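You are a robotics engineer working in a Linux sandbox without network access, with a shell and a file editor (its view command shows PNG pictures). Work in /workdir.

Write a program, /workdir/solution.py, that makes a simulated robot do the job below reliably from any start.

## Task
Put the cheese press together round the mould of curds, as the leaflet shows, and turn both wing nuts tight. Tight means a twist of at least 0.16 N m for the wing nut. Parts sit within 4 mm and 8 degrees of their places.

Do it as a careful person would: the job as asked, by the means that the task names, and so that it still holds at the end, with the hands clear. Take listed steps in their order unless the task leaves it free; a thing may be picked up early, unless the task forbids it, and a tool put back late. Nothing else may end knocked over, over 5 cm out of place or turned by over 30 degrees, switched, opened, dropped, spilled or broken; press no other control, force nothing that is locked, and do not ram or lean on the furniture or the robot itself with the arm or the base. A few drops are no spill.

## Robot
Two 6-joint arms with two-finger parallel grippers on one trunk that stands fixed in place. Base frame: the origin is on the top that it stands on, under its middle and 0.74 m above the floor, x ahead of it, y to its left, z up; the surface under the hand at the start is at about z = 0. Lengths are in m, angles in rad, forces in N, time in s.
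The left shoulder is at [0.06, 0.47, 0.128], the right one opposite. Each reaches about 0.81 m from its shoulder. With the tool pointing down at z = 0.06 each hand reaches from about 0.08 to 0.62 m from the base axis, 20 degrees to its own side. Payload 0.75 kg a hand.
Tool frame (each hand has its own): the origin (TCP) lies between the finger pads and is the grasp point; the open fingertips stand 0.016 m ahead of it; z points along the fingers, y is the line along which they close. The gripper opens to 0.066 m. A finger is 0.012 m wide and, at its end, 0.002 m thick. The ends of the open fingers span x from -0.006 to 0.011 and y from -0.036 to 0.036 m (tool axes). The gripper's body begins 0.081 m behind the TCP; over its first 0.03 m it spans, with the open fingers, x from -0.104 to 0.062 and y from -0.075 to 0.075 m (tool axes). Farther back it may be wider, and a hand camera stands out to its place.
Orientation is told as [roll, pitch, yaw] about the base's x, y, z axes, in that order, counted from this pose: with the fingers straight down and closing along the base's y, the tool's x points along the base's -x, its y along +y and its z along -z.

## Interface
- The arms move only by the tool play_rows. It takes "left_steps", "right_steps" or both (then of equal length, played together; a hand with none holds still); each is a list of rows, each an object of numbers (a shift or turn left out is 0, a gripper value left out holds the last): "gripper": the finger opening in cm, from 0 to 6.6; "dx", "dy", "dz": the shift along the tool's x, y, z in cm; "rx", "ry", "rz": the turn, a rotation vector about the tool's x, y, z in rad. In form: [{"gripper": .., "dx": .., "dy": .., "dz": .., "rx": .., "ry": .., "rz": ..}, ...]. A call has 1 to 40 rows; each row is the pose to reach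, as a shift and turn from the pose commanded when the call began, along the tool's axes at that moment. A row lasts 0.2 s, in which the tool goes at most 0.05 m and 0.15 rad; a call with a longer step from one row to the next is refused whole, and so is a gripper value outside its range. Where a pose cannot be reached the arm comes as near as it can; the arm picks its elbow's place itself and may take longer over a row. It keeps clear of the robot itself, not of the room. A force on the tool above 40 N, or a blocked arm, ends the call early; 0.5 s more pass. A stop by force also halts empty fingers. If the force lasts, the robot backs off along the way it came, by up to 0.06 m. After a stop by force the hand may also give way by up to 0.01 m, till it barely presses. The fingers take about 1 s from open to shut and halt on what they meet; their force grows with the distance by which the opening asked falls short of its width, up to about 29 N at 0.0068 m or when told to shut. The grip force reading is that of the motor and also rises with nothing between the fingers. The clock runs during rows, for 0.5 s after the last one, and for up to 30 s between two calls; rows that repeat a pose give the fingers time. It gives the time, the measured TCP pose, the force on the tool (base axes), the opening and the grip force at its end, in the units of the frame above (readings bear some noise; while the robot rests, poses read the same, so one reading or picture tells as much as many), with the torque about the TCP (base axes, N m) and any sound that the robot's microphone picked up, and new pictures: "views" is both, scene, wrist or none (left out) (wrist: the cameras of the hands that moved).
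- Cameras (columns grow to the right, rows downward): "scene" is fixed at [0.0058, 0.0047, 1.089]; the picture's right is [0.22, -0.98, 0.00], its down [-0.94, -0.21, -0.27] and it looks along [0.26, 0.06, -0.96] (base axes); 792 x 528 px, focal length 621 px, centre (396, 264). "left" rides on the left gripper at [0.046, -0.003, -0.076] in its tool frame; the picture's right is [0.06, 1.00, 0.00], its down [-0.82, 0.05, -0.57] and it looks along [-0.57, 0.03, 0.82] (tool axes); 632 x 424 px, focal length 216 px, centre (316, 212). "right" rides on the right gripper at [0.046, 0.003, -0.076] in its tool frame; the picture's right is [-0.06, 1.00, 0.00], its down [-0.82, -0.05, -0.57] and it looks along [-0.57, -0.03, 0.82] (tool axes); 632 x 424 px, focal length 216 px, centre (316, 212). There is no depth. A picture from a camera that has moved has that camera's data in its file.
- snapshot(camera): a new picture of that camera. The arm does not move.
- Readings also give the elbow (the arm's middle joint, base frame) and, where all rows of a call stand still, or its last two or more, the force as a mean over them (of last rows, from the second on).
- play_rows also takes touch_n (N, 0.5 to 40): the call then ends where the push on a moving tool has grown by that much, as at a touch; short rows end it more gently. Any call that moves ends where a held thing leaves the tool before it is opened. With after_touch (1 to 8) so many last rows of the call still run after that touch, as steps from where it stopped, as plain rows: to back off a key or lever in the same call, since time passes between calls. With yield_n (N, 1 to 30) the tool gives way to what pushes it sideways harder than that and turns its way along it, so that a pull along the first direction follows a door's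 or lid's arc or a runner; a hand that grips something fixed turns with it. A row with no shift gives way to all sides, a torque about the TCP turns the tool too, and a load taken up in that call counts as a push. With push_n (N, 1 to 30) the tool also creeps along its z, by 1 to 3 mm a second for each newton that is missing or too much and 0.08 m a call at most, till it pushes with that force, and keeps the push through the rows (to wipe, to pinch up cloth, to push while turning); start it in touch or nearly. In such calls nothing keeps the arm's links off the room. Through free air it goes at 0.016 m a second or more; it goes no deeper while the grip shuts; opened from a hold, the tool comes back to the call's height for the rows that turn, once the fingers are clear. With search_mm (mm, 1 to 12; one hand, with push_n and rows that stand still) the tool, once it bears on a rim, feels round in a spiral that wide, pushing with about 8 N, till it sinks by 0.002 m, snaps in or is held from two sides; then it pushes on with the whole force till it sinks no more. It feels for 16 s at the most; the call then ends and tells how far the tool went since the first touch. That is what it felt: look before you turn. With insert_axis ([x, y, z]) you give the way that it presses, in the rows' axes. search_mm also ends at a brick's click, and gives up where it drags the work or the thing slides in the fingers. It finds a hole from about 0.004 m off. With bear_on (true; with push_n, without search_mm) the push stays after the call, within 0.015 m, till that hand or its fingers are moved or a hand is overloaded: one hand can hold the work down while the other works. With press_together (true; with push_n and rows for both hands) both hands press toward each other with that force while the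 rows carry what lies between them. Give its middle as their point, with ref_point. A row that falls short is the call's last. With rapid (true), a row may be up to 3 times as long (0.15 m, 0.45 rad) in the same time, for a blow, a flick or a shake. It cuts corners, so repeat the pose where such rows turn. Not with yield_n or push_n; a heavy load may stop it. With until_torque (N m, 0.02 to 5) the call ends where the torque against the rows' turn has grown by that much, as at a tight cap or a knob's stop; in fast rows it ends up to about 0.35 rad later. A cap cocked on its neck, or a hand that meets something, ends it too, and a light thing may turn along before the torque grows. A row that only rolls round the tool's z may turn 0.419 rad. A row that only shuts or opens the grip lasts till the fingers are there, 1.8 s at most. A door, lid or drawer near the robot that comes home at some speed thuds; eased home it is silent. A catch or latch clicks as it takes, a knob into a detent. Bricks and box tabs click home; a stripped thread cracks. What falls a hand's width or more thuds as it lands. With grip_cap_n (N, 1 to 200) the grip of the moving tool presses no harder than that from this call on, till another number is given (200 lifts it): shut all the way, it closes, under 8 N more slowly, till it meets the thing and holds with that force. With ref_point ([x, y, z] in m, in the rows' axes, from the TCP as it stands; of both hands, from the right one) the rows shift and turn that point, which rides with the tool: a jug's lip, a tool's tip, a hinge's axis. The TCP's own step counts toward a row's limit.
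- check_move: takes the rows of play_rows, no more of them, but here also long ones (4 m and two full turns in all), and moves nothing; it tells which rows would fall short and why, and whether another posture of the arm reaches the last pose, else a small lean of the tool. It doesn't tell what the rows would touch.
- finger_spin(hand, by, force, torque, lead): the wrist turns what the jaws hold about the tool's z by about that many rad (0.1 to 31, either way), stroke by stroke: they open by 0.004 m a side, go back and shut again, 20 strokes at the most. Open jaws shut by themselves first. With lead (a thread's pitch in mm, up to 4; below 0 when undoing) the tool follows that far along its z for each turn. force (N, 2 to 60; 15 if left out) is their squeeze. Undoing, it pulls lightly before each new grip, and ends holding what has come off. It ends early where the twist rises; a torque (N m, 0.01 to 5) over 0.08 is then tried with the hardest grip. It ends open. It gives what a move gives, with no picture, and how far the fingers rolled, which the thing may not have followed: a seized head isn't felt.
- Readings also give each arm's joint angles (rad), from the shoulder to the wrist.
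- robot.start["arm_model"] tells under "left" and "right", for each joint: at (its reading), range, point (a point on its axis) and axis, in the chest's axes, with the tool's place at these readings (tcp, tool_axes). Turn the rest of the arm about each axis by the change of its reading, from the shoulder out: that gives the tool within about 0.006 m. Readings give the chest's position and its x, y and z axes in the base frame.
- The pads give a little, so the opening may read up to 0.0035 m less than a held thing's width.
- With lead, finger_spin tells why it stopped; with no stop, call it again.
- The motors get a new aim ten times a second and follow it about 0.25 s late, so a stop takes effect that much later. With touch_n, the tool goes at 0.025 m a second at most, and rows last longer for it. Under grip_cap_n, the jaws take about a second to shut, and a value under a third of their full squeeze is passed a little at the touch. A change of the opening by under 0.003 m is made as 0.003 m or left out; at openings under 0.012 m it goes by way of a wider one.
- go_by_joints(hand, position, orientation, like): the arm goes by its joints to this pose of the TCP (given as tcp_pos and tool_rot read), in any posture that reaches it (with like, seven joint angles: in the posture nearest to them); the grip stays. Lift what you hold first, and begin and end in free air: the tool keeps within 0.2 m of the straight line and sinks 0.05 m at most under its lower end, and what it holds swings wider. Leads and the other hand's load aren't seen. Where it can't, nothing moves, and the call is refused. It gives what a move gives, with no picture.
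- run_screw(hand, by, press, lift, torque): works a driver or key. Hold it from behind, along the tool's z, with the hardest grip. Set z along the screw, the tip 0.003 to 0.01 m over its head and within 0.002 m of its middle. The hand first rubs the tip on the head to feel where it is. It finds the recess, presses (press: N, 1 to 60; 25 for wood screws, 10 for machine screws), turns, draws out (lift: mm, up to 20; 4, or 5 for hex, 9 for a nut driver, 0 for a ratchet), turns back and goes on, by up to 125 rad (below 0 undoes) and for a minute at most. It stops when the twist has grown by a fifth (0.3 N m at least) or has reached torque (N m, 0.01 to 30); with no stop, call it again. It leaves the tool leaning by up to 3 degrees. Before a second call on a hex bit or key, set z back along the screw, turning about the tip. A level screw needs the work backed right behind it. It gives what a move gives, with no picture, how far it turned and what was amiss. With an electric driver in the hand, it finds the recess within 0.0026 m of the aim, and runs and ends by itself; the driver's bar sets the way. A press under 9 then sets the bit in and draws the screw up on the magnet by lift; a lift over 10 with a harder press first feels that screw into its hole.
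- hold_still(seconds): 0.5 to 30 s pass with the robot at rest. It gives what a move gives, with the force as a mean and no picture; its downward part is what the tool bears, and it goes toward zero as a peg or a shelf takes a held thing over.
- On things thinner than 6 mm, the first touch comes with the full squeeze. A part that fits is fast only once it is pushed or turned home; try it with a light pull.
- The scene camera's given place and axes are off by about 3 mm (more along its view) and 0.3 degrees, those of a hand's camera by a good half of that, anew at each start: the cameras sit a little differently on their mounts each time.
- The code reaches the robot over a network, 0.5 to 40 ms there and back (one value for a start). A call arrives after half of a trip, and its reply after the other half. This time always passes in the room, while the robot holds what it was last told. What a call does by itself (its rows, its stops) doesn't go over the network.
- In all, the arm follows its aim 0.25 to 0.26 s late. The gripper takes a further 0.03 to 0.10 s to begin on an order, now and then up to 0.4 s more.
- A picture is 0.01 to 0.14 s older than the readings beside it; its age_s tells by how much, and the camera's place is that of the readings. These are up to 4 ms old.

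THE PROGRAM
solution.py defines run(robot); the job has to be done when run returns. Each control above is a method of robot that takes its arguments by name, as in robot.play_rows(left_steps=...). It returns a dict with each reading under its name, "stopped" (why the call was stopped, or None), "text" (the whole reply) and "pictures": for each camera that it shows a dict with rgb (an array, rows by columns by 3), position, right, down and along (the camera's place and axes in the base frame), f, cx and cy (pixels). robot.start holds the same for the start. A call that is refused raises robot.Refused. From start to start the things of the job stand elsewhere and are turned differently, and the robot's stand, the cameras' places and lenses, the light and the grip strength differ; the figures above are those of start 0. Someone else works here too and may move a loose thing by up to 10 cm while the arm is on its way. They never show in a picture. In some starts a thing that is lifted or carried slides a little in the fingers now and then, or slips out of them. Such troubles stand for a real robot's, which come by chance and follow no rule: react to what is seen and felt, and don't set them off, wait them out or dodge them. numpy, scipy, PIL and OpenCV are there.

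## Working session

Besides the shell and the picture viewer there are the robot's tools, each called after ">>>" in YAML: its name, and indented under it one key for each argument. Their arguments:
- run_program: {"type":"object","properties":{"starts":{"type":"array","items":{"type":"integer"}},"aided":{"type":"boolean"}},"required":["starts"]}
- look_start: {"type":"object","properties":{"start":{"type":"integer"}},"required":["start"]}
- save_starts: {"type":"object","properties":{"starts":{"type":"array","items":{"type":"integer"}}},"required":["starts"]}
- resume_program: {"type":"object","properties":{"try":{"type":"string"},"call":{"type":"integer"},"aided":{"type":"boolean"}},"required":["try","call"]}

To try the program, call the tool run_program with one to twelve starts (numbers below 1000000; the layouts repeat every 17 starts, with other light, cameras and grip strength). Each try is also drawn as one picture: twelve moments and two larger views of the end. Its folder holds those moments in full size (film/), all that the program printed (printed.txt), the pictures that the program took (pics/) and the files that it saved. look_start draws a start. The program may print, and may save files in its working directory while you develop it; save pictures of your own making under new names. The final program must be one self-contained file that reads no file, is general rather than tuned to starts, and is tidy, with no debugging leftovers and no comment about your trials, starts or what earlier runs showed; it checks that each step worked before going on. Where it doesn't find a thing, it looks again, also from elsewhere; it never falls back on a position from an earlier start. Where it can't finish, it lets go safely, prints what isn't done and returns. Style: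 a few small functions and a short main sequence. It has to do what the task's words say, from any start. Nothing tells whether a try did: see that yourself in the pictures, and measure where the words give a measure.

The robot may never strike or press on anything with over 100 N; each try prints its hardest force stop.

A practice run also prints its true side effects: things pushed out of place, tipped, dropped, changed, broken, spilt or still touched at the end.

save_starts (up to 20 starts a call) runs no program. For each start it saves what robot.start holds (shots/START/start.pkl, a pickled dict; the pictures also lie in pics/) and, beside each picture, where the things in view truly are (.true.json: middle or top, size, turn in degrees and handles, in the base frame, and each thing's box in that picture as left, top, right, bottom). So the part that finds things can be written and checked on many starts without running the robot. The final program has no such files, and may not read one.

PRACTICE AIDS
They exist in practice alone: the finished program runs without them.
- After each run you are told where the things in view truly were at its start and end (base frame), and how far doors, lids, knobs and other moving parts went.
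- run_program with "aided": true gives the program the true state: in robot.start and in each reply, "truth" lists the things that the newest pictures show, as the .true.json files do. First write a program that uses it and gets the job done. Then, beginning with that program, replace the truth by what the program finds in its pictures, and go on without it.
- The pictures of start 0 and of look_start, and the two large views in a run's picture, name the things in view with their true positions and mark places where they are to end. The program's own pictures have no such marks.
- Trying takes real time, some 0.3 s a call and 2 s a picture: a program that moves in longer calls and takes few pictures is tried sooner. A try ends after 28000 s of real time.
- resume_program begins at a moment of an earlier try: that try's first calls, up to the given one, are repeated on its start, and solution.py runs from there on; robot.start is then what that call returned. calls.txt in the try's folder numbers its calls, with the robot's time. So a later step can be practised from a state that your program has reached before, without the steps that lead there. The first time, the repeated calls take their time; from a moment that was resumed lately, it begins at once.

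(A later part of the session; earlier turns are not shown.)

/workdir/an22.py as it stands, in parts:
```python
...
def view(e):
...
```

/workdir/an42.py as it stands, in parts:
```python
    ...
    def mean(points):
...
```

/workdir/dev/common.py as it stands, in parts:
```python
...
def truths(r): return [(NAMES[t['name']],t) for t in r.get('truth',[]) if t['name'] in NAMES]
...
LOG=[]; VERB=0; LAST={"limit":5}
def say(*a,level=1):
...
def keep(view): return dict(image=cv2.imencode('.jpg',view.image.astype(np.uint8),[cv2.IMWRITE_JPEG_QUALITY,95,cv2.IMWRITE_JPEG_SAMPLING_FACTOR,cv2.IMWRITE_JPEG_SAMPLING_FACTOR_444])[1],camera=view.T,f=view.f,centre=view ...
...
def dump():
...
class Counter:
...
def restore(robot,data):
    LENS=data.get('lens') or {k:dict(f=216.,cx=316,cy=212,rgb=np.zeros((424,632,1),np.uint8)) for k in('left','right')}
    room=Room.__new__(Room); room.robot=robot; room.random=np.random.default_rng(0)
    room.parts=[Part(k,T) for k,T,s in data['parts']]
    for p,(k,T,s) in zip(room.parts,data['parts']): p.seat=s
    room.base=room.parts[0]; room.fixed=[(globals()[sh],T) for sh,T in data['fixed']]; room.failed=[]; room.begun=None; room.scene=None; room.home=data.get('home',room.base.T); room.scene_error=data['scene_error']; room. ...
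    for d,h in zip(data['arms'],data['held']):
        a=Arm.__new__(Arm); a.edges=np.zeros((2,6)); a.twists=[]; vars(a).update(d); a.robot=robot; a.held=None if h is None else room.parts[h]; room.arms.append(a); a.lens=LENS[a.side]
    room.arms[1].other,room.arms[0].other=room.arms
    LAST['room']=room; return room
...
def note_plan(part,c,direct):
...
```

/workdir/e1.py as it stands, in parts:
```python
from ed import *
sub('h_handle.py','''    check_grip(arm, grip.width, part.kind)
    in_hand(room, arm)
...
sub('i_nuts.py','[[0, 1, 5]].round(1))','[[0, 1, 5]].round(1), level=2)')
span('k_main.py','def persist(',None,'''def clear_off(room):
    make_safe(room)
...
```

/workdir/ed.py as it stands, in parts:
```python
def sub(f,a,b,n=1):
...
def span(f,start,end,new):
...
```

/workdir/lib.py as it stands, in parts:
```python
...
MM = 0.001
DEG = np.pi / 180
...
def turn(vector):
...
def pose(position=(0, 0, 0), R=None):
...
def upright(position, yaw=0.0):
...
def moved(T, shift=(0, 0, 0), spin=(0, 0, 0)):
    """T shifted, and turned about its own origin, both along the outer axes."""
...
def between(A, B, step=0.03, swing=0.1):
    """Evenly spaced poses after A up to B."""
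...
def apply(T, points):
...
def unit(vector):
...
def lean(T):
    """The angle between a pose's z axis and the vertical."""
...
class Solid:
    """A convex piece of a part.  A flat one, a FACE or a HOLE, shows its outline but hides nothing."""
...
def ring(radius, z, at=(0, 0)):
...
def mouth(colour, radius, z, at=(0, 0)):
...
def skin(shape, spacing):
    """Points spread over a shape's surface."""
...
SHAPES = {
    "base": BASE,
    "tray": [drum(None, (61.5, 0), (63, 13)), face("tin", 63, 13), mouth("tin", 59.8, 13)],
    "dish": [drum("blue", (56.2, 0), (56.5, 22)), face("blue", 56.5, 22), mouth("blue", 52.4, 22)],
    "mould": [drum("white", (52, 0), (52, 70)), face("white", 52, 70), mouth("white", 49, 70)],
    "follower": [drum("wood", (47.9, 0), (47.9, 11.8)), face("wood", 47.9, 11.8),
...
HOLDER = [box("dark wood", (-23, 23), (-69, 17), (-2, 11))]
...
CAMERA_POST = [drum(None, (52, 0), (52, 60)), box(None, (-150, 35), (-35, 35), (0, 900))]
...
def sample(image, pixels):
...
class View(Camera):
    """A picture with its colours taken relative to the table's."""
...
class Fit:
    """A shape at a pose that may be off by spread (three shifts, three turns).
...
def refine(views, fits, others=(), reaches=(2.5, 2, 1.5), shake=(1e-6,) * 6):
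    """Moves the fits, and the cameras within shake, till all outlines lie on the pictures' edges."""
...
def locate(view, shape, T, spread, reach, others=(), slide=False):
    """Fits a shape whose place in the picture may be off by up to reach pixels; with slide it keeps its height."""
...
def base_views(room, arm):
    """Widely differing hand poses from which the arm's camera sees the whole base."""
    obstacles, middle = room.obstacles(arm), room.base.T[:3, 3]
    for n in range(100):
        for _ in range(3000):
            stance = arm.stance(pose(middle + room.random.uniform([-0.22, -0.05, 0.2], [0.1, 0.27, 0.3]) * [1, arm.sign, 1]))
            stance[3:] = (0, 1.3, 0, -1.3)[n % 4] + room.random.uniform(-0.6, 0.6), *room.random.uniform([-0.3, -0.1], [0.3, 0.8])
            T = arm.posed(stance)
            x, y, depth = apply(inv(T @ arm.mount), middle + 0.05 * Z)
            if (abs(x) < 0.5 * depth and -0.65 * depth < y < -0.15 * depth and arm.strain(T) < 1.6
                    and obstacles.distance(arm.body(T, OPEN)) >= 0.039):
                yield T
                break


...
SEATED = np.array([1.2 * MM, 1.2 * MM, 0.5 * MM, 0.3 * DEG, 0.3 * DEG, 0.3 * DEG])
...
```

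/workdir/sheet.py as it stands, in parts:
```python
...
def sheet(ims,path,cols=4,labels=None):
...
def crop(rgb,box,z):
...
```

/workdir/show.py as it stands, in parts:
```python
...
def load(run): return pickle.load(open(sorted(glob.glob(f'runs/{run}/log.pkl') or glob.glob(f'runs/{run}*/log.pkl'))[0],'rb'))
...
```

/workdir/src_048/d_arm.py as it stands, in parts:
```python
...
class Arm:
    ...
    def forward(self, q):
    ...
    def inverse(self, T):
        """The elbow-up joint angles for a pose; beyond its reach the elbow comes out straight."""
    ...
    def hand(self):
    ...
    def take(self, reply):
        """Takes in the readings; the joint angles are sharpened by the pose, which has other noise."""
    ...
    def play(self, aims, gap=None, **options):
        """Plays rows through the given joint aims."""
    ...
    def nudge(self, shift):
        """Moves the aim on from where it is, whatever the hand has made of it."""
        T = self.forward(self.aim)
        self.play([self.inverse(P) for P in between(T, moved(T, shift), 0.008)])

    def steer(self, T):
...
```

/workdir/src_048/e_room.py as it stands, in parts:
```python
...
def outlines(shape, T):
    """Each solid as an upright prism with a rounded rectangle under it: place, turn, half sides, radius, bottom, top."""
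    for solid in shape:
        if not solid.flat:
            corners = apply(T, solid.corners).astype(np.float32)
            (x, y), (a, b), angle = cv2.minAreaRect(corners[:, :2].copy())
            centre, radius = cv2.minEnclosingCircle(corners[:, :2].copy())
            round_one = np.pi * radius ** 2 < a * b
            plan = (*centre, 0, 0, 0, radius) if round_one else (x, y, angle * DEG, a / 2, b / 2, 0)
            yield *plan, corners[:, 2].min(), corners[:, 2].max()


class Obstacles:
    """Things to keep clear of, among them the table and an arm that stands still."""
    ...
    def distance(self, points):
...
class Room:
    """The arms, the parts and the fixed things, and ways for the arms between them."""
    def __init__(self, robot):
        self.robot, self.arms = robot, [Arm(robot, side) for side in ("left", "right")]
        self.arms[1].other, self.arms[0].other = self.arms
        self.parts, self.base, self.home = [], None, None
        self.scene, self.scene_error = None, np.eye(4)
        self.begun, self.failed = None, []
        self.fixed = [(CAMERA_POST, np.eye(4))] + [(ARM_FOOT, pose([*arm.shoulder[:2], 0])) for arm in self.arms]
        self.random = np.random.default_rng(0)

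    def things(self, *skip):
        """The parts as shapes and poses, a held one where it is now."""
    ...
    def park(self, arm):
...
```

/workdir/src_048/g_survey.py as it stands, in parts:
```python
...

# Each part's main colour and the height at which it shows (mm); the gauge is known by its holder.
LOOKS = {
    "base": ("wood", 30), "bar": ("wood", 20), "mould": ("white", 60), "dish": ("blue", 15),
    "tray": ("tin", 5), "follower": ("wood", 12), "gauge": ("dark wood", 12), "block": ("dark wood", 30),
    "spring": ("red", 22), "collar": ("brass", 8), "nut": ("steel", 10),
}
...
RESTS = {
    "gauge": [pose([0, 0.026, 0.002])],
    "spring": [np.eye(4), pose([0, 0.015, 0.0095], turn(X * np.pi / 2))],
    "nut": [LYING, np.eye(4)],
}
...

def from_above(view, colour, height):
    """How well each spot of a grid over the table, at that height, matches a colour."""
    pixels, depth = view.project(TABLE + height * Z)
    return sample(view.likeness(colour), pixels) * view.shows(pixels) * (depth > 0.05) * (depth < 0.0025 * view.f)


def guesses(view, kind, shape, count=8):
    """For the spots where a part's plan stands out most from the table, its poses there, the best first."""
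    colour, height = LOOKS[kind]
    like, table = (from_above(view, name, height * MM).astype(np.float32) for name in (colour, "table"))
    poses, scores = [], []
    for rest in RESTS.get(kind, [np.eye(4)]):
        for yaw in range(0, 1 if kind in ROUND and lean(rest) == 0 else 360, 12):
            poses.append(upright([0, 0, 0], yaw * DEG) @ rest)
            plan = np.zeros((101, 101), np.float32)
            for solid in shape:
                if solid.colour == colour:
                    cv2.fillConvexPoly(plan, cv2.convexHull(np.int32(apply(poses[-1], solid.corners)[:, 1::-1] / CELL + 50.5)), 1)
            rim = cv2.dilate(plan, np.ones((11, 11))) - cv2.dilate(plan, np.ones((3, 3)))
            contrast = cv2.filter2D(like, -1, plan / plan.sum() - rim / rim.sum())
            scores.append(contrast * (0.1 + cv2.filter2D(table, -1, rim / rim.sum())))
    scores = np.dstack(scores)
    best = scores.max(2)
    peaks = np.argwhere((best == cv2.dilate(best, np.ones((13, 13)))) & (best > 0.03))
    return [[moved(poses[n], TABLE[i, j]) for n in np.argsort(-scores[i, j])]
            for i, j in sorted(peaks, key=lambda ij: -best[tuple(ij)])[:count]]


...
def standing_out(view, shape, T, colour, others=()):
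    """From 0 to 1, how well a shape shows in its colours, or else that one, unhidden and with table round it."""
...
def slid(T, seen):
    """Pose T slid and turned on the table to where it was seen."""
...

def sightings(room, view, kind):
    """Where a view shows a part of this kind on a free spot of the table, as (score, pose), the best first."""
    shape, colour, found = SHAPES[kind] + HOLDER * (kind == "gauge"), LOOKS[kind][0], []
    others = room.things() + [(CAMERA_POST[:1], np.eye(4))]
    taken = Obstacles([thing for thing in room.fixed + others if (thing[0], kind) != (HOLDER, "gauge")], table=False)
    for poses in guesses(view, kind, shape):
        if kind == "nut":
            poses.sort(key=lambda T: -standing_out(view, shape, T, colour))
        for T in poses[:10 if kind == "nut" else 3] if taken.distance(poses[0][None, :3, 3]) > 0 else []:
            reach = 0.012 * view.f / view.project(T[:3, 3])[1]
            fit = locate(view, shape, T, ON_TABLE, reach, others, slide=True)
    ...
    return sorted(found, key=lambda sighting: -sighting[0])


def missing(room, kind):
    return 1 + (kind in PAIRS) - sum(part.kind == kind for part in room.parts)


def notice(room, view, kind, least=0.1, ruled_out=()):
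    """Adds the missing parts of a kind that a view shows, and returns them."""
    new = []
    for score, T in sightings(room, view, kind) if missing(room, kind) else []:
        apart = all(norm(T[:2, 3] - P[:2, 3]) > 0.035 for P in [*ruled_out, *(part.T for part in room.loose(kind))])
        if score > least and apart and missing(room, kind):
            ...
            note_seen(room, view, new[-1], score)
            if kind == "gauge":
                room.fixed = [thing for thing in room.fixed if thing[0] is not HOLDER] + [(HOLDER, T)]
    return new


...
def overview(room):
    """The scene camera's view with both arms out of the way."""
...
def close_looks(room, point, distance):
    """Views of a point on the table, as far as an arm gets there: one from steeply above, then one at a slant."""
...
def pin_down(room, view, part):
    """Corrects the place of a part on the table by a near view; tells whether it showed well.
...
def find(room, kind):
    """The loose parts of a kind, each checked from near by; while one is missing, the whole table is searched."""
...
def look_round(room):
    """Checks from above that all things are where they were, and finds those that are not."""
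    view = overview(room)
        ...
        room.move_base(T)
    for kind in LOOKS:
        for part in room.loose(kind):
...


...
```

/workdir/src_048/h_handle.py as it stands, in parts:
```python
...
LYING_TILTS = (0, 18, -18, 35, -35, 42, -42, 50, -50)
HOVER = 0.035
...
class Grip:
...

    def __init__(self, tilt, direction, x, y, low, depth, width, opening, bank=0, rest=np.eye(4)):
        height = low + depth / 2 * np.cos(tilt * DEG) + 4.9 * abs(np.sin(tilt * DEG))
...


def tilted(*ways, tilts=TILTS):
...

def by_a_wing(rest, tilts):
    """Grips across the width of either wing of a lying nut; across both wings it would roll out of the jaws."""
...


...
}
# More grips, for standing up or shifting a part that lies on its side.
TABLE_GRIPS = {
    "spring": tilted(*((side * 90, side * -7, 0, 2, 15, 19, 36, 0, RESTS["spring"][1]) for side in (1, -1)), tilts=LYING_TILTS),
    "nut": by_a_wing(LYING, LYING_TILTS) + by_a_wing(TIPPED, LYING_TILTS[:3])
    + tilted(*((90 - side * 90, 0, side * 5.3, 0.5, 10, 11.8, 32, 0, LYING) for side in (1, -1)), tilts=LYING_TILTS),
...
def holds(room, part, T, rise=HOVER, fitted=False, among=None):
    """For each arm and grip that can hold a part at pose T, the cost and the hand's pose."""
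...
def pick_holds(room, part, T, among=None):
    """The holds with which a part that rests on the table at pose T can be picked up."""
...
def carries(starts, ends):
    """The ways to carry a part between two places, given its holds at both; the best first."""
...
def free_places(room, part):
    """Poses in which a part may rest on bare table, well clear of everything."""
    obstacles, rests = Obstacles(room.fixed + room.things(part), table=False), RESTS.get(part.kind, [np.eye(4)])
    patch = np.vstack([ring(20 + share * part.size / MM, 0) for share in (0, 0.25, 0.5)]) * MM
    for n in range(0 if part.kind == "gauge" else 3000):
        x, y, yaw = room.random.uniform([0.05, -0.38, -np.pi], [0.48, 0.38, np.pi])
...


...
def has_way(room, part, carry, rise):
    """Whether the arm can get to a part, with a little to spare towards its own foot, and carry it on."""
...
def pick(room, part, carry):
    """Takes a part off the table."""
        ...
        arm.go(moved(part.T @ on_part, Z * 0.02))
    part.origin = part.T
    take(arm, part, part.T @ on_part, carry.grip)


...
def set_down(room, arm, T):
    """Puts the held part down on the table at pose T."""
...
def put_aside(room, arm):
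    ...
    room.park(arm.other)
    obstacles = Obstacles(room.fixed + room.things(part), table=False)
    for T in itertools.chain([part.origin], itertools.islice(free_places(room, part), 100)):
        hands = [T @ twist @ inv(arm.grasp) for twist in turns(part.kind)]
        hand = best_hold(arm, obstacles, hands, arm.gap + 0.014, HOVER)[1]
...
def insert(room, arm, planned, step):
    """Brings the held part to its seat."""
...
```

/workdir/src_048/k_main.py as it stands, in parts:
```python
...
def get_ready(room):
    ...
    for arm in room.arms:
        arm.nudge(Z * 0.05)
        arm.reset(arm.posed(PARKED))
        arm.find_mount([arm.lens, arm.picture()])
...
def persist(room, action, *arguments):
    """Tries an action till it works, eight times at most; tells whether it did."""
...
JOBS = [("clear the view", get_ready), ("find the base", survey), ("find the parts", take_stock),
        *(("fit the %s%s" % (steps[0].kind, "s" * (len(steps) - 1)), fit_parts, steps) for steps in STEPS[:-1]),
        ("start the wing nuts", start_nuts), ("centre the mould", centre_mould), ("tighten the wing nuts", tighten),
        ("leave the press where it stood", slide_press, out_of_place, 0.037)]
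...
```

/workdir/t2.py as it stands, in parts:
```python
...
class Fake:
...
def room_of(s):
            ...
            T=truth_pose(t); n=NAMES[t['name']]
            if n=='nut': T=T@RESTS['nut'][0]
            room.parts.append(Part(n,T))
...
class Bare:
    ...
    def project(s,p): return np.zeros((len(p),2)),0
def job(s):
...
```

View /workdir/v/a.png

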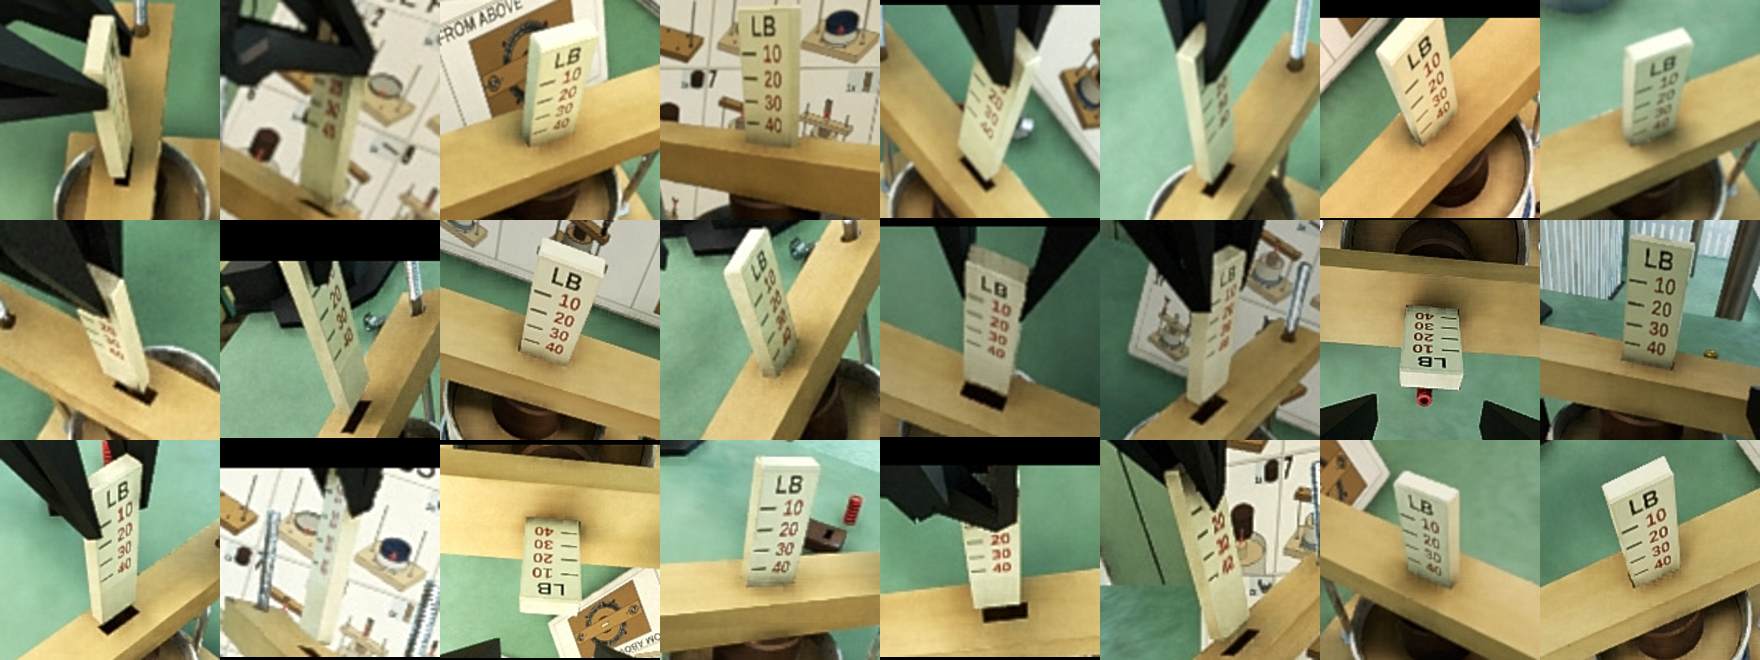

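```bash
cd /workdir && grep -n "RESTS\|LOOKS" src/*.py dev/common.py t2.py t26.py | cut -c1-170; python - <<'P'
import sys; sys.path.insert(0,'/workdir')
from ed import *
span('g_survey.py',"# Each part's main colour",'def from_above','''def on_side(height, length):
    """The pose of a part that lies with its axis at that height and its middle over the origin (mm)."""
    return pose([0, length / 2 * MM, height * MM], turn(X * np.pi / 2))


def end_over_end(length):
    return pose(Z * length * MM, turn(X * np.pi))


STANDING, LYING = np.eye(4), on_side(7.8, 22)
TIPPED = pose(R=turn(X * 29 * DEG)) @ LYING
# How each part is known on the table: its main colour, the height at which that shows (mm), how it may rest
# and what it stands in.  A second guise is looked for only once the part has been handled.
Guise = namedtuple("Guise", "colour height rests stand", defaults=([STANDING], []))
GUISES = {
    "base": [Guise("wood", 30)], "bar": [Guise("wood", 20)], "mould": [Guise("white", 60)],
    "dish": [Guise("blue", 15)], "tray": [Guise("tin", 5)], "follower": [Guise("wood", 12)],
    "gauge": [Guise("dark wood", 12, [pose([0, 0.026, 0.002])], HOLDER), Guise("cream", 8, [on_side(4.1, 68)])],
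    "block": [Guise("dark wood", 30), Guise("dark wood", 30, [on_side(24, 34)])],
    "spring": [Guise("red", 22, [STANDING, on_side(9.5, 30)])], "collar": [Guise("brass", 8)],
    "nut": [Guise("steel", 10, [LYING, STANDING])],
}
PAIRS = ("spring", "collar", "nut")
CELL = 0.003
TABLE = np.moveaxis(np.mgrid[-0.12:0.66:CELL, -0.6:0.6:CELL, 0:1][..., 0], 0, -1)
ON_TABLE = np.array([5 * MM, 5 * MM, 1 * MM, 0.25 * DEG, 0.25 * DEG, 7 * DEG])


''')
sub('g_survey.py','def guesses(view, kind, shape, count=8):','def guesses(view, kind, guise, count=8):')
sub('g_survey.py','''    colour, height = LOOKS[kind]
    like, table = (from_above(view, name, height * MM).astype(np.float32) for name in (colour, "table"))
''','''    like, table = (from_above(view, name, guise.height * MM).astype(np.float32) for name in (guise.colour, "table"))
''')
sub('g_survey.py','    for rest in RESTS.get(kind, [np.eye(4)]):','    for rest in guise.rests:')
sub('g_survey.py','''            for solid in shape:
                if solid.colour == colour:
''','''            for solid in SHAPES[kind] + guise.stand:
                if solid.colour == guise.colour:
''')
span('g_survey.py','def sightings','def missing','''def sightings(room, view, kind, guise):
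    """Where a view shows a part in this guise on a free spot of the table, as (score, pose)."""
    shape, lies = SHAPES[kind] + guise.stand, lean(guise.rests[0]) > 0
    others = room.things() + [(CAMERA_POST[:1], np.eye(4))]
    taken = Obstacles([thing for thing in room.fixed + others if (thing[0], kind) != (HOLDER, "gauge")], table=False)
    for poses in guesses(view, kind, guise):
        if lies:
            poses.sort(key=lambda T: -standing_out(view, shape, T, guise.colour))
        for T in poses[:10 if lies else 3] if taken.distance(poses[0][None, :3, 3]) > 0 else []:
            reach = 0.012 * view.f / view.project(T[:3, 3])[1]
            fit = locate(view, shape, T, ON_TABLE, reach, others, slide=True)
            yield fit.support * fit.weakest * standing_out(view, shape, fit.T, guise.colour, others), slid(T, fit.T)


''')
sub('g_survey.py','''    new = []
    for score, T in sightings(room, view, kind) if missing(room, kind) else []:
''','''    guises = GUISES[kind][:1 + (kind == room.handled)] if missing(room, kind) else []
    found, new = [sighting for guise in guises for sighting in sightings(room, view, kind, guise)], []
    for score, T in sorted(found, key=lambda sighting: -sighting[0]):
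''')
sub('g_survey.py','''            if kind == "gauge":
''','''            if kind == "gauge" and lean(T) < 45 * DEG:
''')
sub('g_survey.py','for kind in LOOKS:','for kind in GUISES:',2)
sub('e_room.py','self.begun, self.failed = None, []','self.handled, self.begun, self.failed = None, None, []')
sub('h_handle.py','''    "spring": tilted(*((side * 90, side * -7, 0, 2, 15, 19, 36, 0, RESTS["spring"][1]) for side in (1, -1)), tilts=LYING_TILTS),
''','''    "block": lengthwise(7, 15, 18, 48, 66, on_side(24, 34))
    + tilted((0, 0, 0, 15, 18, 48, 66, 0, end_over_end(34)), tilts=LYING_TILTS),
    "gauge": lengthwise(26, 0.5, 8, 24, 44, on_side(4.1, 68)),
    "spring": lengthwise(7, 2, 15, 19, 36, on_side(9.5, 30)),
''')
sub('h_handle.py','''def by_a_wing(rest, tilts):''','''def lengthwise(towards_top, low, depth, width, opening, rest):
    """Grips across a lying part, that far from its middle, with the hand tilted along it."""
    ways = [(side * 90, -side * towards_top, 0, low, depth, width, opening, 0, rest) for side in (1, -1)]
    return tilted(*ways, tilts=LYING_TILTS)


def by_a_wing(rest, tilts):''')
sub('h_handle.py','# More grips, for standing up or shifting a part that lies on its side.','# More grips, for righting or shifting a part that does not stand as it will on the press.')
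sub('h_handle.py','''    obstacles, rests = Obstacles(room.fixed + room.things(part), table=False), RESTS.get(part.kind, [np.eye(4)])
''','''    obstacles = Obstacles(room.fixed + room.things(part), table=False)
    rests = [rest for guise in GUISES[part.kind] if not guise.stand for rest in guise.rests]
''')
sub('h_handle.py','range(0 if part.kind == "gauge" else 3000)','range(3000)')
sub('h_handle.py','''    part.origin = part.T
    take(''','''    part.origin, room.handled = part.T, part.kind
    take(''')
sub('h_handle.py','bank=0, rest=np.eye(4)):','bank=0, rest=STANDING):')
sub('d_arm.py','''        """Moves the aim on from where it is, whatever the hand has made of it."""
        T = self.forward(self.aim)
        self.play([self.inverse(P) for P in between(T, moved(T, shift), 0.008)])
''','''        """Moves the aim on from where it is, whatever the hand has made of it, as far as elbow and wrist allow."""
        T = self.forward(self.aim)
        aims = [self.inverse(P) for P in between(T, moved(T, shift), 0.008)]
        self.play([aim for aim in aims if aim[2] >= min(self.aim[2], 0.4) and aim[4] <= max(self.aim[4], 2.16)])
''')
sub('k_main.py','''        arm.nudge(Z * 0.05)
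''','''        inwards = unit((arm.shoulder - arm.hand[:3, 3]) * [1, 1, 0])
        arm.nudge(np.clip(0.275 - arm.hand[2, 3], 0.01, 0.055) * (Z + 0.75 * inwards))
''')
P
sed -i "s/T@RESTS\['nut'\]\[0\]/T@LYING/" t2.py; sed -i 's/LOOKS/GUISES/' t26.py; sed -i 's/room.begun=None;/room.begun=None; room.handled=None;/' dev/common.py
cat > dev/e18.py <<'P'
def carry_to(room,part,rest):
    for a in room.arms: room.park(a)
    starts=pick_holds(room,part,part.T); best=[]
    for T in itertools.islice(free_places(room,part),40):
        T=upright([*T[:2,3],0],room.random.uniform(-3,3))@rest
        best+=carries(starts,holds(room,part,T,among=starts))[:1]
    carry=next(c for c in sorted(best,key=lambda c:c.cost) if has_way(room,part,c,HOVER)); note_plan(part,carry,False)
    T=carry.end@inv(carry.start)@part.T; pick(room,part,carry); set_down(room,carry.arm,T)
def shots(room,part,n):
    def add(v): LOG.append(dict(tag='shot',truth=truths(room.robot.shots[-1]),views=[keep(v)],fits=[(part.kind,part.T.copy(),part.T.copy())],others=[(p.kind,p.T.copy()) for p in room.parts if p is not part]))
    add(overview(room))
    for _ in range(n):
        for v in close_looks(room,part.T[:3,3],0.15+.5*part.size):
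            ok=pin_down(room,v,part); add(v); say('shot',ok,[(t['centre'],t['tilt']) for k,t in LOG[-1]['truth'] if k==part.kind],apply(part.T,part.skin.mean(0))*1e3)
def collect(room):
    look_round(room); b,=find(room,'block'); shots(room,b,1)
    carry_to(room,b,on_side(24,34)); shots(room,b,5); carry_to(room,b,end_over_end(34)); shots(room,b,2)
    g,=find(room,'gauge'); carry_to(room,g,on_side(4.1,68)); shots(room,g,2); carry_to(room,g,on_side(4.1,68)); shots(room,g,1)
def run(robot):
    robot=Counter(robot); LAST['limit']=0
    try:
        room=LAST['room']=Room(robot); jobs=JOBS[:3]+[('collect',collect)]
        left=list(itertools.dropwhile(lambda job: persist(room,*job[1:]),jobs)); persist(room,clear_off)
        print('NOT DONE' if left else 'done',*[j[0] for j in left[:1]])
    except SystemError as e: print('GAVE UP',e)
    finally: dump()
P
./build.sh dev/common.py dev/e18.py; cat > t39.py <<'P'
from t2 import *
import glob
w=[]
for f in glob.glob('shots/*/start.pkl'):
    room=Room(Fake(pickle.load(open(f,'rb'))))
    for arm in room.arms:
        inw=unit((arm.shoulder-arm.hand[:3,3])*[1,1,0]); q=arm.inverse(moved(arm.hand,np.clip(.275-arm.hand[2,3],.01,.055)*(Z+.75*inw))); w.append((arm.q[2],q[2],arm.q[4],q[4]))
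w=np.array(w); print(w[np.argsort(w[:,1])[:6]],w.max(0))
P
python t39.py
```

```text
src/g_survey.py:4:LOOKS = {
src/g_survey.py:15:RESTS = {
src/g_survey.py:31:    colour, height = LOOKS[kind]
src/g_survey.py:34:    for rest in RESTS.get(kind, [np.eye(4)]):
src/g_survey.py:91:    shape, colour, found = SHAPES[kind] + HOLDER * (kind == "gauge"), LOOKS[kind][0], []
src/g_survey.py:248:    for kind in LOOKS:
src/g_survey.py:276:    for kind in LOOKS:
src/h_handle.py:55:    "spring": tilted(*((side * 90, side * -7, 0, 2, 15, 19, 36, 0, RESTS["spring"][1]) for side in (1, -1)), tilts=LYING_TILTS),
src/h_handle.py:111:    obstacles, rests = Obstacles(room.fixed + room.things(part), table=False), RESTS.get(part.kind, [np.eye(4)])
t2.py:14:            if n=='nut': T=T@RESTS['nut'][0]
t26.py:8:    for kind in LOOKS: notice(room,view,kind)
[[0.47 0.5  2.03 2.06]
 [0.41 0.54 1.99 2.04]
 [0.43 0.55 1.98 2.03]
 [0.55 0.56 2.01 2.03]
 [0.5  0.6  1.95 2.02]
 [0.57 0.61 1.96 2.01]] [1.74 1.7  2.03 2.06]
```

>>> run_program:
  starts: [56,53,51,57,52]
  aided: true

```text
start 56: the program ran to its end; ended at 522 s after 210 calls; force stops 0; side effects: none; picture: runs/050_start56/film.png
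truly, at the start (base frame, m): cheese press base middle [0.268, 0.017, 0.1], turned -90.0 degrees; drip tray middle [0.551, 0.378, 0.007], turned 179.0 degrees; draining dish middle [0.169, 0.317, 0.011], turned 104.0 degrees; curd mould middle [0.282, -0.239, 0.035], turned 174.0 degrees; wooden follower middle [0.451, 0.049, 0.015], turned 95.0 degrees; pusher block middle [0.409, -0.203, 0.017], turned -161.0 degrees; pressure bar middle [0.114, 0.094, 0.01], turned 108.0 degrees; pressure gauge middle [0.355, 0.375, 0.036], turned -90.0 degrees; press spring middle [0.321, 0.202, 0.015], turned -83.0 degrees; brass collar middle [0.467, 0.137, 0.004], turned 171.0 degrees; press spring middle [0.025, -0.14, 0.015], turned -132.0 degrees; brass collar middle [0.123, -0.157, 0.004], turned -57.0 degrees; wing nut middle [0.378, 0.18, 0.008], turned -155.0 degrees; wing nut middle [0.212, -0.33, 0.008], turned 28.0 degrees; leaflet middle [0.636, -0.008, 0.133], turned -93.0 degrees
truly, at the end (base frame, m): cheese press base middle [0.268, 0.017, 0.1], turned -90.0 degrees; drip tray middle [0.551, 0.378, 0.007], turned 179.0 degrees; draining dish middle [0.169, 0.317, 0.011], turned 104.0 degrees; curd mould middle [0.282, -0.239, 0.035], turned 174.0 degrees; wooden follower middle [0.451, 0.049, 0.015], turned 95.0 degrees; pusher block middle [0.399, -0.109, 0.017], turned 33.0 degrees; pressure bar middle [0.114, 0.094, 0.01], turned 108.0 degrees; pressure gauge middle [0.355, 0.375, 0.036], turned -90.0 degrees; press spring middle [0.321, 0.202, 0.015], turned -83.0 degrees; brass collar middle [0.467, 0.137, 0.004], turned 171.0 degrees; press spring middle [0.025, -0.14, 0.015], turned -132.0 degrees; brass collar middle [0.123, -0.157, 0.004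], turned -57.0 degrees; wing nut middle [0.378, 0.18, 0.008], turned -155.0 degrees; wing nut middle [0.212, -0.33, 0.008], turned 28.0 degrees
done

start 53: the program ran to its end; ended at 506 s after 199 calls; force stops 0; side effects: none; picture: runs/050_start53/film.png
truly, at the start (base frame, m): cheese press base middle [0.311, -0.083, 0.1], turned -89.0 degrees; drip tray middle [0.375, 0.164, 0.007], turned -90.0 degrees; draining dish middle [0.202, 0.143, 0.011], turned -75.0 degrees; curd mould middle [0.114, -0.304, 0.035], turned -169.0 degrees; wooden follower middle [0.271, -0.285, 0.015], turned -60.0 degrees; pusher block middle [0.458, -0.126, 0.017], turned -49.0 degrees; pressure bar middle [0.179, -0.066, 0.01], turned 78.0 degrees; pressure gauge middle [0.355, 0.275, 0.036], turned -90.0 degrees; press spring middle [0.418, 0.034, 0.015], turned 34.0 degrees; brass collar middle [0.214, 0.339, 0.004], turned -116.0 degrees; press spring middle [0.411, -0.255, 0.015], turned 88.0 degrees; brass collar middle [0.4, -0.388, 0.004], turned 93.0 degrees; wing nut middle [0.481, 0.003, 0.008], turned -138.0 degrees; wing nut middle [0.241, -0.435, 0.008], turned -110.0 degrees; leaflet middle [0.625, -0.062, 0.133], turned -91.0 degrees
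truly, at the end (base frame, m): cheese press base middle [0.311, -0.083, 0.1], turned -89.0 degrees; drip tray middle [0.375, 0.164, 0.007], turned -90.0 degrees; draining dish middle [0.202, 0.143, 0.011], turned -75.0 degrees; curd mould middle [0.114, -0.304, 0.035], turned -169.0 degrees; wooden follower middle [0.271, -0.285, 0.015], turned -60.0 degrees; pusher block middle [0.07, -0.197, 0.017], turned 31.0 degrees; pressure bar middle [0.179, -0.066, 0.01], turned 78.0 degrees; pressure gauge middle [0.355, 0.275, 0.036], turned -90.0 degrees; press spring middle [0.418, 0.034, 0.015], turned 34.0 degrees; brass collar middle [0.214, 0.339, 0.004], turned -116.0 degrees; press spring middle [0.411, -0.255, 0.015], turned 88.0 degrees; brass collar middle [0.4, -0.388, 0.004], turned 93.0 degrees; wing nut middle [0.481, 0.003, 0.008], turned -138.0 degrees; wing nut middle [0.241, -0.435, 0.008], turned -110.0 degrees; dairy towel middle [0.63, -0.47, 0.008], turned -82.0 degrees
done

start 51: the program ran to its end; ended at 408 s after 158 calls; force stops 0; side effects: none; picture: runs/050_start51/film.png
truly, at the start (base frame, m): cheese press base middle [0.403, 0.064, 0.1], turned -2.0 degrees; drip tray middle [0.453, 0.24, 0.007], turned -72.0 degrees; draining dish middle [0.222, 0.278, 0.011], turned -42.0 degrees; curd mould middle [0.354, -0.346, 0.035], turned 22.0 degrees; wooden follower middle [0.465, -0.198, 0.015], turned -154.0 degrees; pusher block middle [0.073, -0.169, 0.017], turned 125.0 degrees; pressure bar middle [0.213, -0.013, 0.01], turned -100.0 degrees; pressure gauge middle [0.405, 0.375, 0.036], turned -90.0 degrees; press spring middle [0.336, 0.482, 0.015], turned -72.0 degrees; brass collar middle [0.28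, 0.445, 0.004], turned -169.0 degrees; press spring middle [0.414, -0.068, 0.015], turned 82.0 degrees; brass collar middle [0.08, -0.07, 0.004], turned -104.0 degrees; wing nut middle [0.115, 0.049, 0.008], turned -165.0 degrees; wing nut middle [0.217, -0.264, 0.008], turned -19.0 degrees; leaflet middle [0.684, -0.017, 0.133], turned -90.0 degrees
truly, at the end (base frame, m): cheese press base middle [0.403, 0.064, 0.1], turned -2.0 degrees; drip tray middle [0.453, 0.24, 0.007], turned -72.0 degrees; draining dish middle [0.222, 0.278, 0.011], turned -42.0 degrees; curd mould middle [0.354, -0.346, 0.035], turned 22.0 degrees; wooden follower middle [0.465, -0.198, 0.015], turned -154.0 degrees; pusher block middle [0.227, -0.343, 0.024], turned 15.0 degrees; pressure bar middle [0.213, -0.013, 0.01], turned -100.0 degrees; pressure gauge middle [0.405, 0.375, 0.036], turned -90.0 degrees; press spring middle [0.336, 0.482, 0.015], turned -72.0 degrees; brass collar middle [0.28, 0.445, 0.004], turned -169.0 degrees; press spring middle [0.414, -0.068, 0.015], turned 82.0 degrees; brass collar middle [0.08, -0.07, 0.004], turned -104.0 degrees; wing nut middle [0.115, 0.049, 0.008], turned -165.0 degrees; wing nut middle [0.217, -0.264, 0.008], turned -19.0 degrees
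done

start 57: the program ran to its end; ended at 487 s after 206 calls; force stops 0; side effects: none; picture: runs/050_start57/film.png
truly, at the start (base frame, m): cheese press base middle [0.405, -0.042, 0.1], turned -3.0 degrees; drip tray middle [0.446, 0.144, 0.007], turned -52.0 degrees; draining dish middle [0.22, 0.145, 0.011], turned -2.0 degrees; curd mould middle [0.337, -0.2, 0.035], turned -89.0 degrees; wooden follower middle [0.427, -0.446, 0.015], turned 134.0 degrees; pusher block middle [0.051, -0.217, 0.017], turned 46.0 degrees; pressure bar middle [0.215, -0.07, 0.01], turned -90.0 degrees; pressure gauge middle [0.405, 0.275, 0.036], turned -90.0 degrees; press spring middle [0.543, 0.334, 0.015], turned -22.0 degrees; brass collar middle [0.205, 0.316, 0.004], turned -131.0 degrees; press spring middle [0.449, -0.242, 0.015], turned 157.0 degrees; brass collar middle [0.121, -0.151, 0.004], turned -29.0 degrees; wing nut middle [0.012, 0.128, 0.008], turned 139.0 degrees; wing nut middle [0.258, 0.016, 0.008], turned 104.0 degrees; leaflet middle [0.678, -0.068, 0.133], turned -88.0 degrees
truly, at the end (base frame, m): cheese press base middle [0.405, -0.042, 0.1], turned -3.0 degrees; drip tray middle [0.446, 0.144, 0.007], turned -52.0 degrees; draining dish middle [0.22, 0.145, 0.011], turned -2.0 degrees; curd mould middle [0.337, -0.2, 0.035], turned -89.0 degrees; wooden follower middle [0.427, -0.446, 0.015], turned 134.0 degrees; pusher block middle [0.284, -0.349, 0.017], turned -26.0 degrees; pressure bar middle [0.215, -0.07, 0.01], turned -90.0 degrees; pressure gauge middle [0.405, 0.275, 0.036], turned -90.0 degrees; press spring middle [0.543, 0.334, 0.015], turned -22.0 degrees; brass collar middle [0.205, 0.316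, 0.004], turned -131.0 degrees; press spring middle [0.449, -0.242, 0.015], turned 157.0 degrees; brass collar middle [0.121, -0.151, 0.004], turned -29.0 degrees; wing nut middle [0.012, 0.128, 0.008], turned 139.0 degrees; wing nut middle [0.258, 0.016, 0.008], turned 104.0 degrees
done

start 52: the program ran to its end; ended at 414 s after 166 calls; force stops 0; side effects: none; picture: runs/050_start52/film.png
truly, at the start (base frame, m): cheese press base middle [0.486, -0.084, 0.1], turned 79.0 degrees; drip tray middle [0.457, 0.138, 0.007], turned 91.0 degrees; draining dish middle [0.276, 0.071, 0.011], turned -29.0 degrees; curd mould middle [0.284, -0.281, 0.035], turned -124.0 degrees; wooden follower middle [0.484, -0.296, 0.015], turned -120.0 degrees; pusher block middle [0.144, -0.302, 0.017], turned -39.0 degrees; pressure bar middle [0.229, -0.139, 0.01], turned -20.0 degrees; press spring middle [0.573, 0.28, 0.015], turned 46.0 degrees; brass collar middle [0.212, 0.283, 0.004], turned 25.0 degrees; press spring middle [0.466, -0.459, 0.015], turned -92.0 degrees; brass collar middle [0.276, -0.396, 0.004], turned 17.0 degrees; wing nut middle [0.297, 0.212, 0.008], turned -168.0 degrees; wing nut middle [0.364, -0.391, 0.008], turned 64.0 degrees; leaflet middle [0.694, -0.07, 0.133], turned -90.0 degrees
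truly, at the end (base frame, m): cheese press base middle [0.486, -0.084, 0.1], turned 79.0 degrees; drip tray middle [0.457, 0.138, 0.007], turned 91.0 degrees; draining dish middle [0.276, 0.071, 0.011], turned -29.0 degrees; curd mould middle [0.284, -0.281, 0.035], turned -124.0 degrees; wooden follower middle [0.484, -0.296, 0.015], turned -120.0 degrees; pusher block middle [0.094, 0.052, 0.024], turned 51.0 degrees; pressure bar middle [0.229, -0.139, 0.01], turned -20.0 degrees; pressure gauge middle [0.405, 0.275, 0.036], turned -90.0 degrees; press spring middle [0.573, 0.28, 0.015], turned 46.0 degrees; brass collar middle [0.212, 0.283, 0.004], turned 25.0 degrees; press spring middle [0.466, -0.459, 0.015], turned -92.0 degrees; brass collar middle [0.276, -0.396, 0.004], turned 17.0 degrees; wing nut middle [0.297, 0.212, 0.008], turned -168.0 degrees; wing nut middle [0.364, -0.391, 0.008], turned 64.0 degrees
done
```

```bash
cd /workdir; for s in 56 53 51 57 52; do echo == $s; grep -v '^\.' runs/050_start$s/all.txt | sed -n '/take_stock/,$p' | awk '!/^shot True/ || n++%6==2' | head -12; done; cat > t40.py <<'P'
from t2 import *
from sheet import *
import glob
def view_of(v):
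    im=cv2.imdecode(v['image'],1); w=View(dict(rgb=im,f=v['f'],cx=v['centre'][0]+.5,cy=v['centre'][1]+.5),v['camera'],(),v['table'])
    w.front=[([Solid(c/MM,col,fl) for c,col,fl in sh],T) for sh,T in v['front']]; return w
if __name__=='__main__':
  ims=[];lab=[]
  for f in sorted(glob.glob('runs/050_*/log.pkl')):
    for e in pickle.load(open(f,'rb')):
        if e['tag']!='shot' or e['views'][0]['f']>400: continue
        v=view_of(e['views'][0]); T=e['fits'][0][1]; eye=unit(apply(inv(T),v.T[:3,3])-[0,0,.017])
        end=34*(eye[2]>0); eye=unit(apply(inv(T),v.T[:3,3])-[0,0,end*MM])
        if abs(eye[2])<.35: continue
        L=[np.median(sample(v.light,v.project(apply(T,ring(r,end)*MM))[0][None])) for r in (6,11,17)]
        fit=refine([v],[Fit([mouth('dark wood',13.7,end)],T,SEATED)])
        c=apply(T,[0,0,.017]); p,d=v.project(c); h=int(.04*v.f/d)
        ims.append(crop(v.image.astype(np.uint8),(int(p[0]-h),int(p[1]-h),int(p[0]+h),int(p[1]+h)),80/h)); lab.append('%s %.2f\n%.2f %.2f s%.2f'%('top' if end else 'SOCKET',eye[2],L[0]/L[2],L[1]/L[2],fit.support))
  sheet(ims,'v/a.png',10,lab)
P
python t40.py
```

```text
== 56
== take_stock call 90 cpu 55
## block right cost 3.7 pick [73.  0. 52.] put [-46.  -0. -38.] RELAY
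shot True [([0.343, -0.38, 0.024], 90)] [ 351.66 -377.11   23.28]
shot True [([0.343, -0.38, 0.024], 90)] [ 351.02 -377.09   23.28]
## block right cost 6.7 pick [133. -15. -35.] put [64. -0. 55.] RELAY
shot True [([0.399, -0.109, 0.017], 180)] [ 405.16 -106.57   16.71]
[67] near gauge [354. 378.] lean 0 score 0.48 off 3
== clear_off call 210 cpu 71
== 53
== take_stock call 87 cpu 54
## block right cost 4.5 pick [32.  0. 52.] put [-59.  15. -38.] RELAY
shot True [([0.478, -0.353, 0.024], 90)] [ 480.32 -350.16   24.89]
shot True [([0.478, -0.353, 0.024], 90)] [ 479.96 -350.55   24.89]
## block right cost 5.3 pick [-60.  15.  50.] put [-16.   0. -40.] RELAY
[57] pick block: moved [-0.04  0.23 -0.33  0.27 -0.08  0.02] sup 0.70/0.42 n 189
shot True [([0.07, -0.197, 0.017], 180)] [  68.95 -193.73   16.71]
[67] near gauge [356. 278.] lean 0 score 0.46 off 4
== clear_off call 199 cpu 73
== 51
== take_stock call 91 cpu 54
## block right cost 4.0 pick [94.  0. 52.] put [ 66.  -0. -38.] RELAY
shot True [([0.227, -0.343, 0.024], 90)] [ 229.95 -344.64   21.9 ]
shot True [([0.227, -0.343, 0.024], 90)] [ 229.94 -343.91   21.9 ]
== clear_off call 158 cpu 67
== 57
== take_stock call 93 cpu 53
## block right cost 4.0 pick [87.  0. 52.] put [ 44.  -0. -38.] RELAY
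shot True [([0.146, -0.256, 0.024], 90)] [ 146.34 -254.58   21.9 ]
shot True [([0.146, -0.256, 0.024], 90)] [ 146.89 -254.37   21.9 ]
## block right cost 5.1 pick [45. 15. 50.] put [-24.  -0. -40.] RELAY
shot True [([0.284, -0.349, 0.017], 180)] [ 283.69 -349.47   16.71]
[68] near gauge [406. 277.] lean 0 score 0.47 off 2
== clear_off call 206 cpu 74
== 52
== take_stock call 102 cpu 65
[29] near block [ 139. -305.] lean 0 score 0.50 off 6
## block right cost 4.0 pick [ 54.   0. -45.] put [55.  0. 45.] RELAY
shot True [([0.094, 0.052, 0.024], 90)] [89.26 47.32 25.21]
shot True [([0.094, 0.052, 0.024], 90)] [89.4  47.72 25.21]
== clear_off call 166 cpu 75
```

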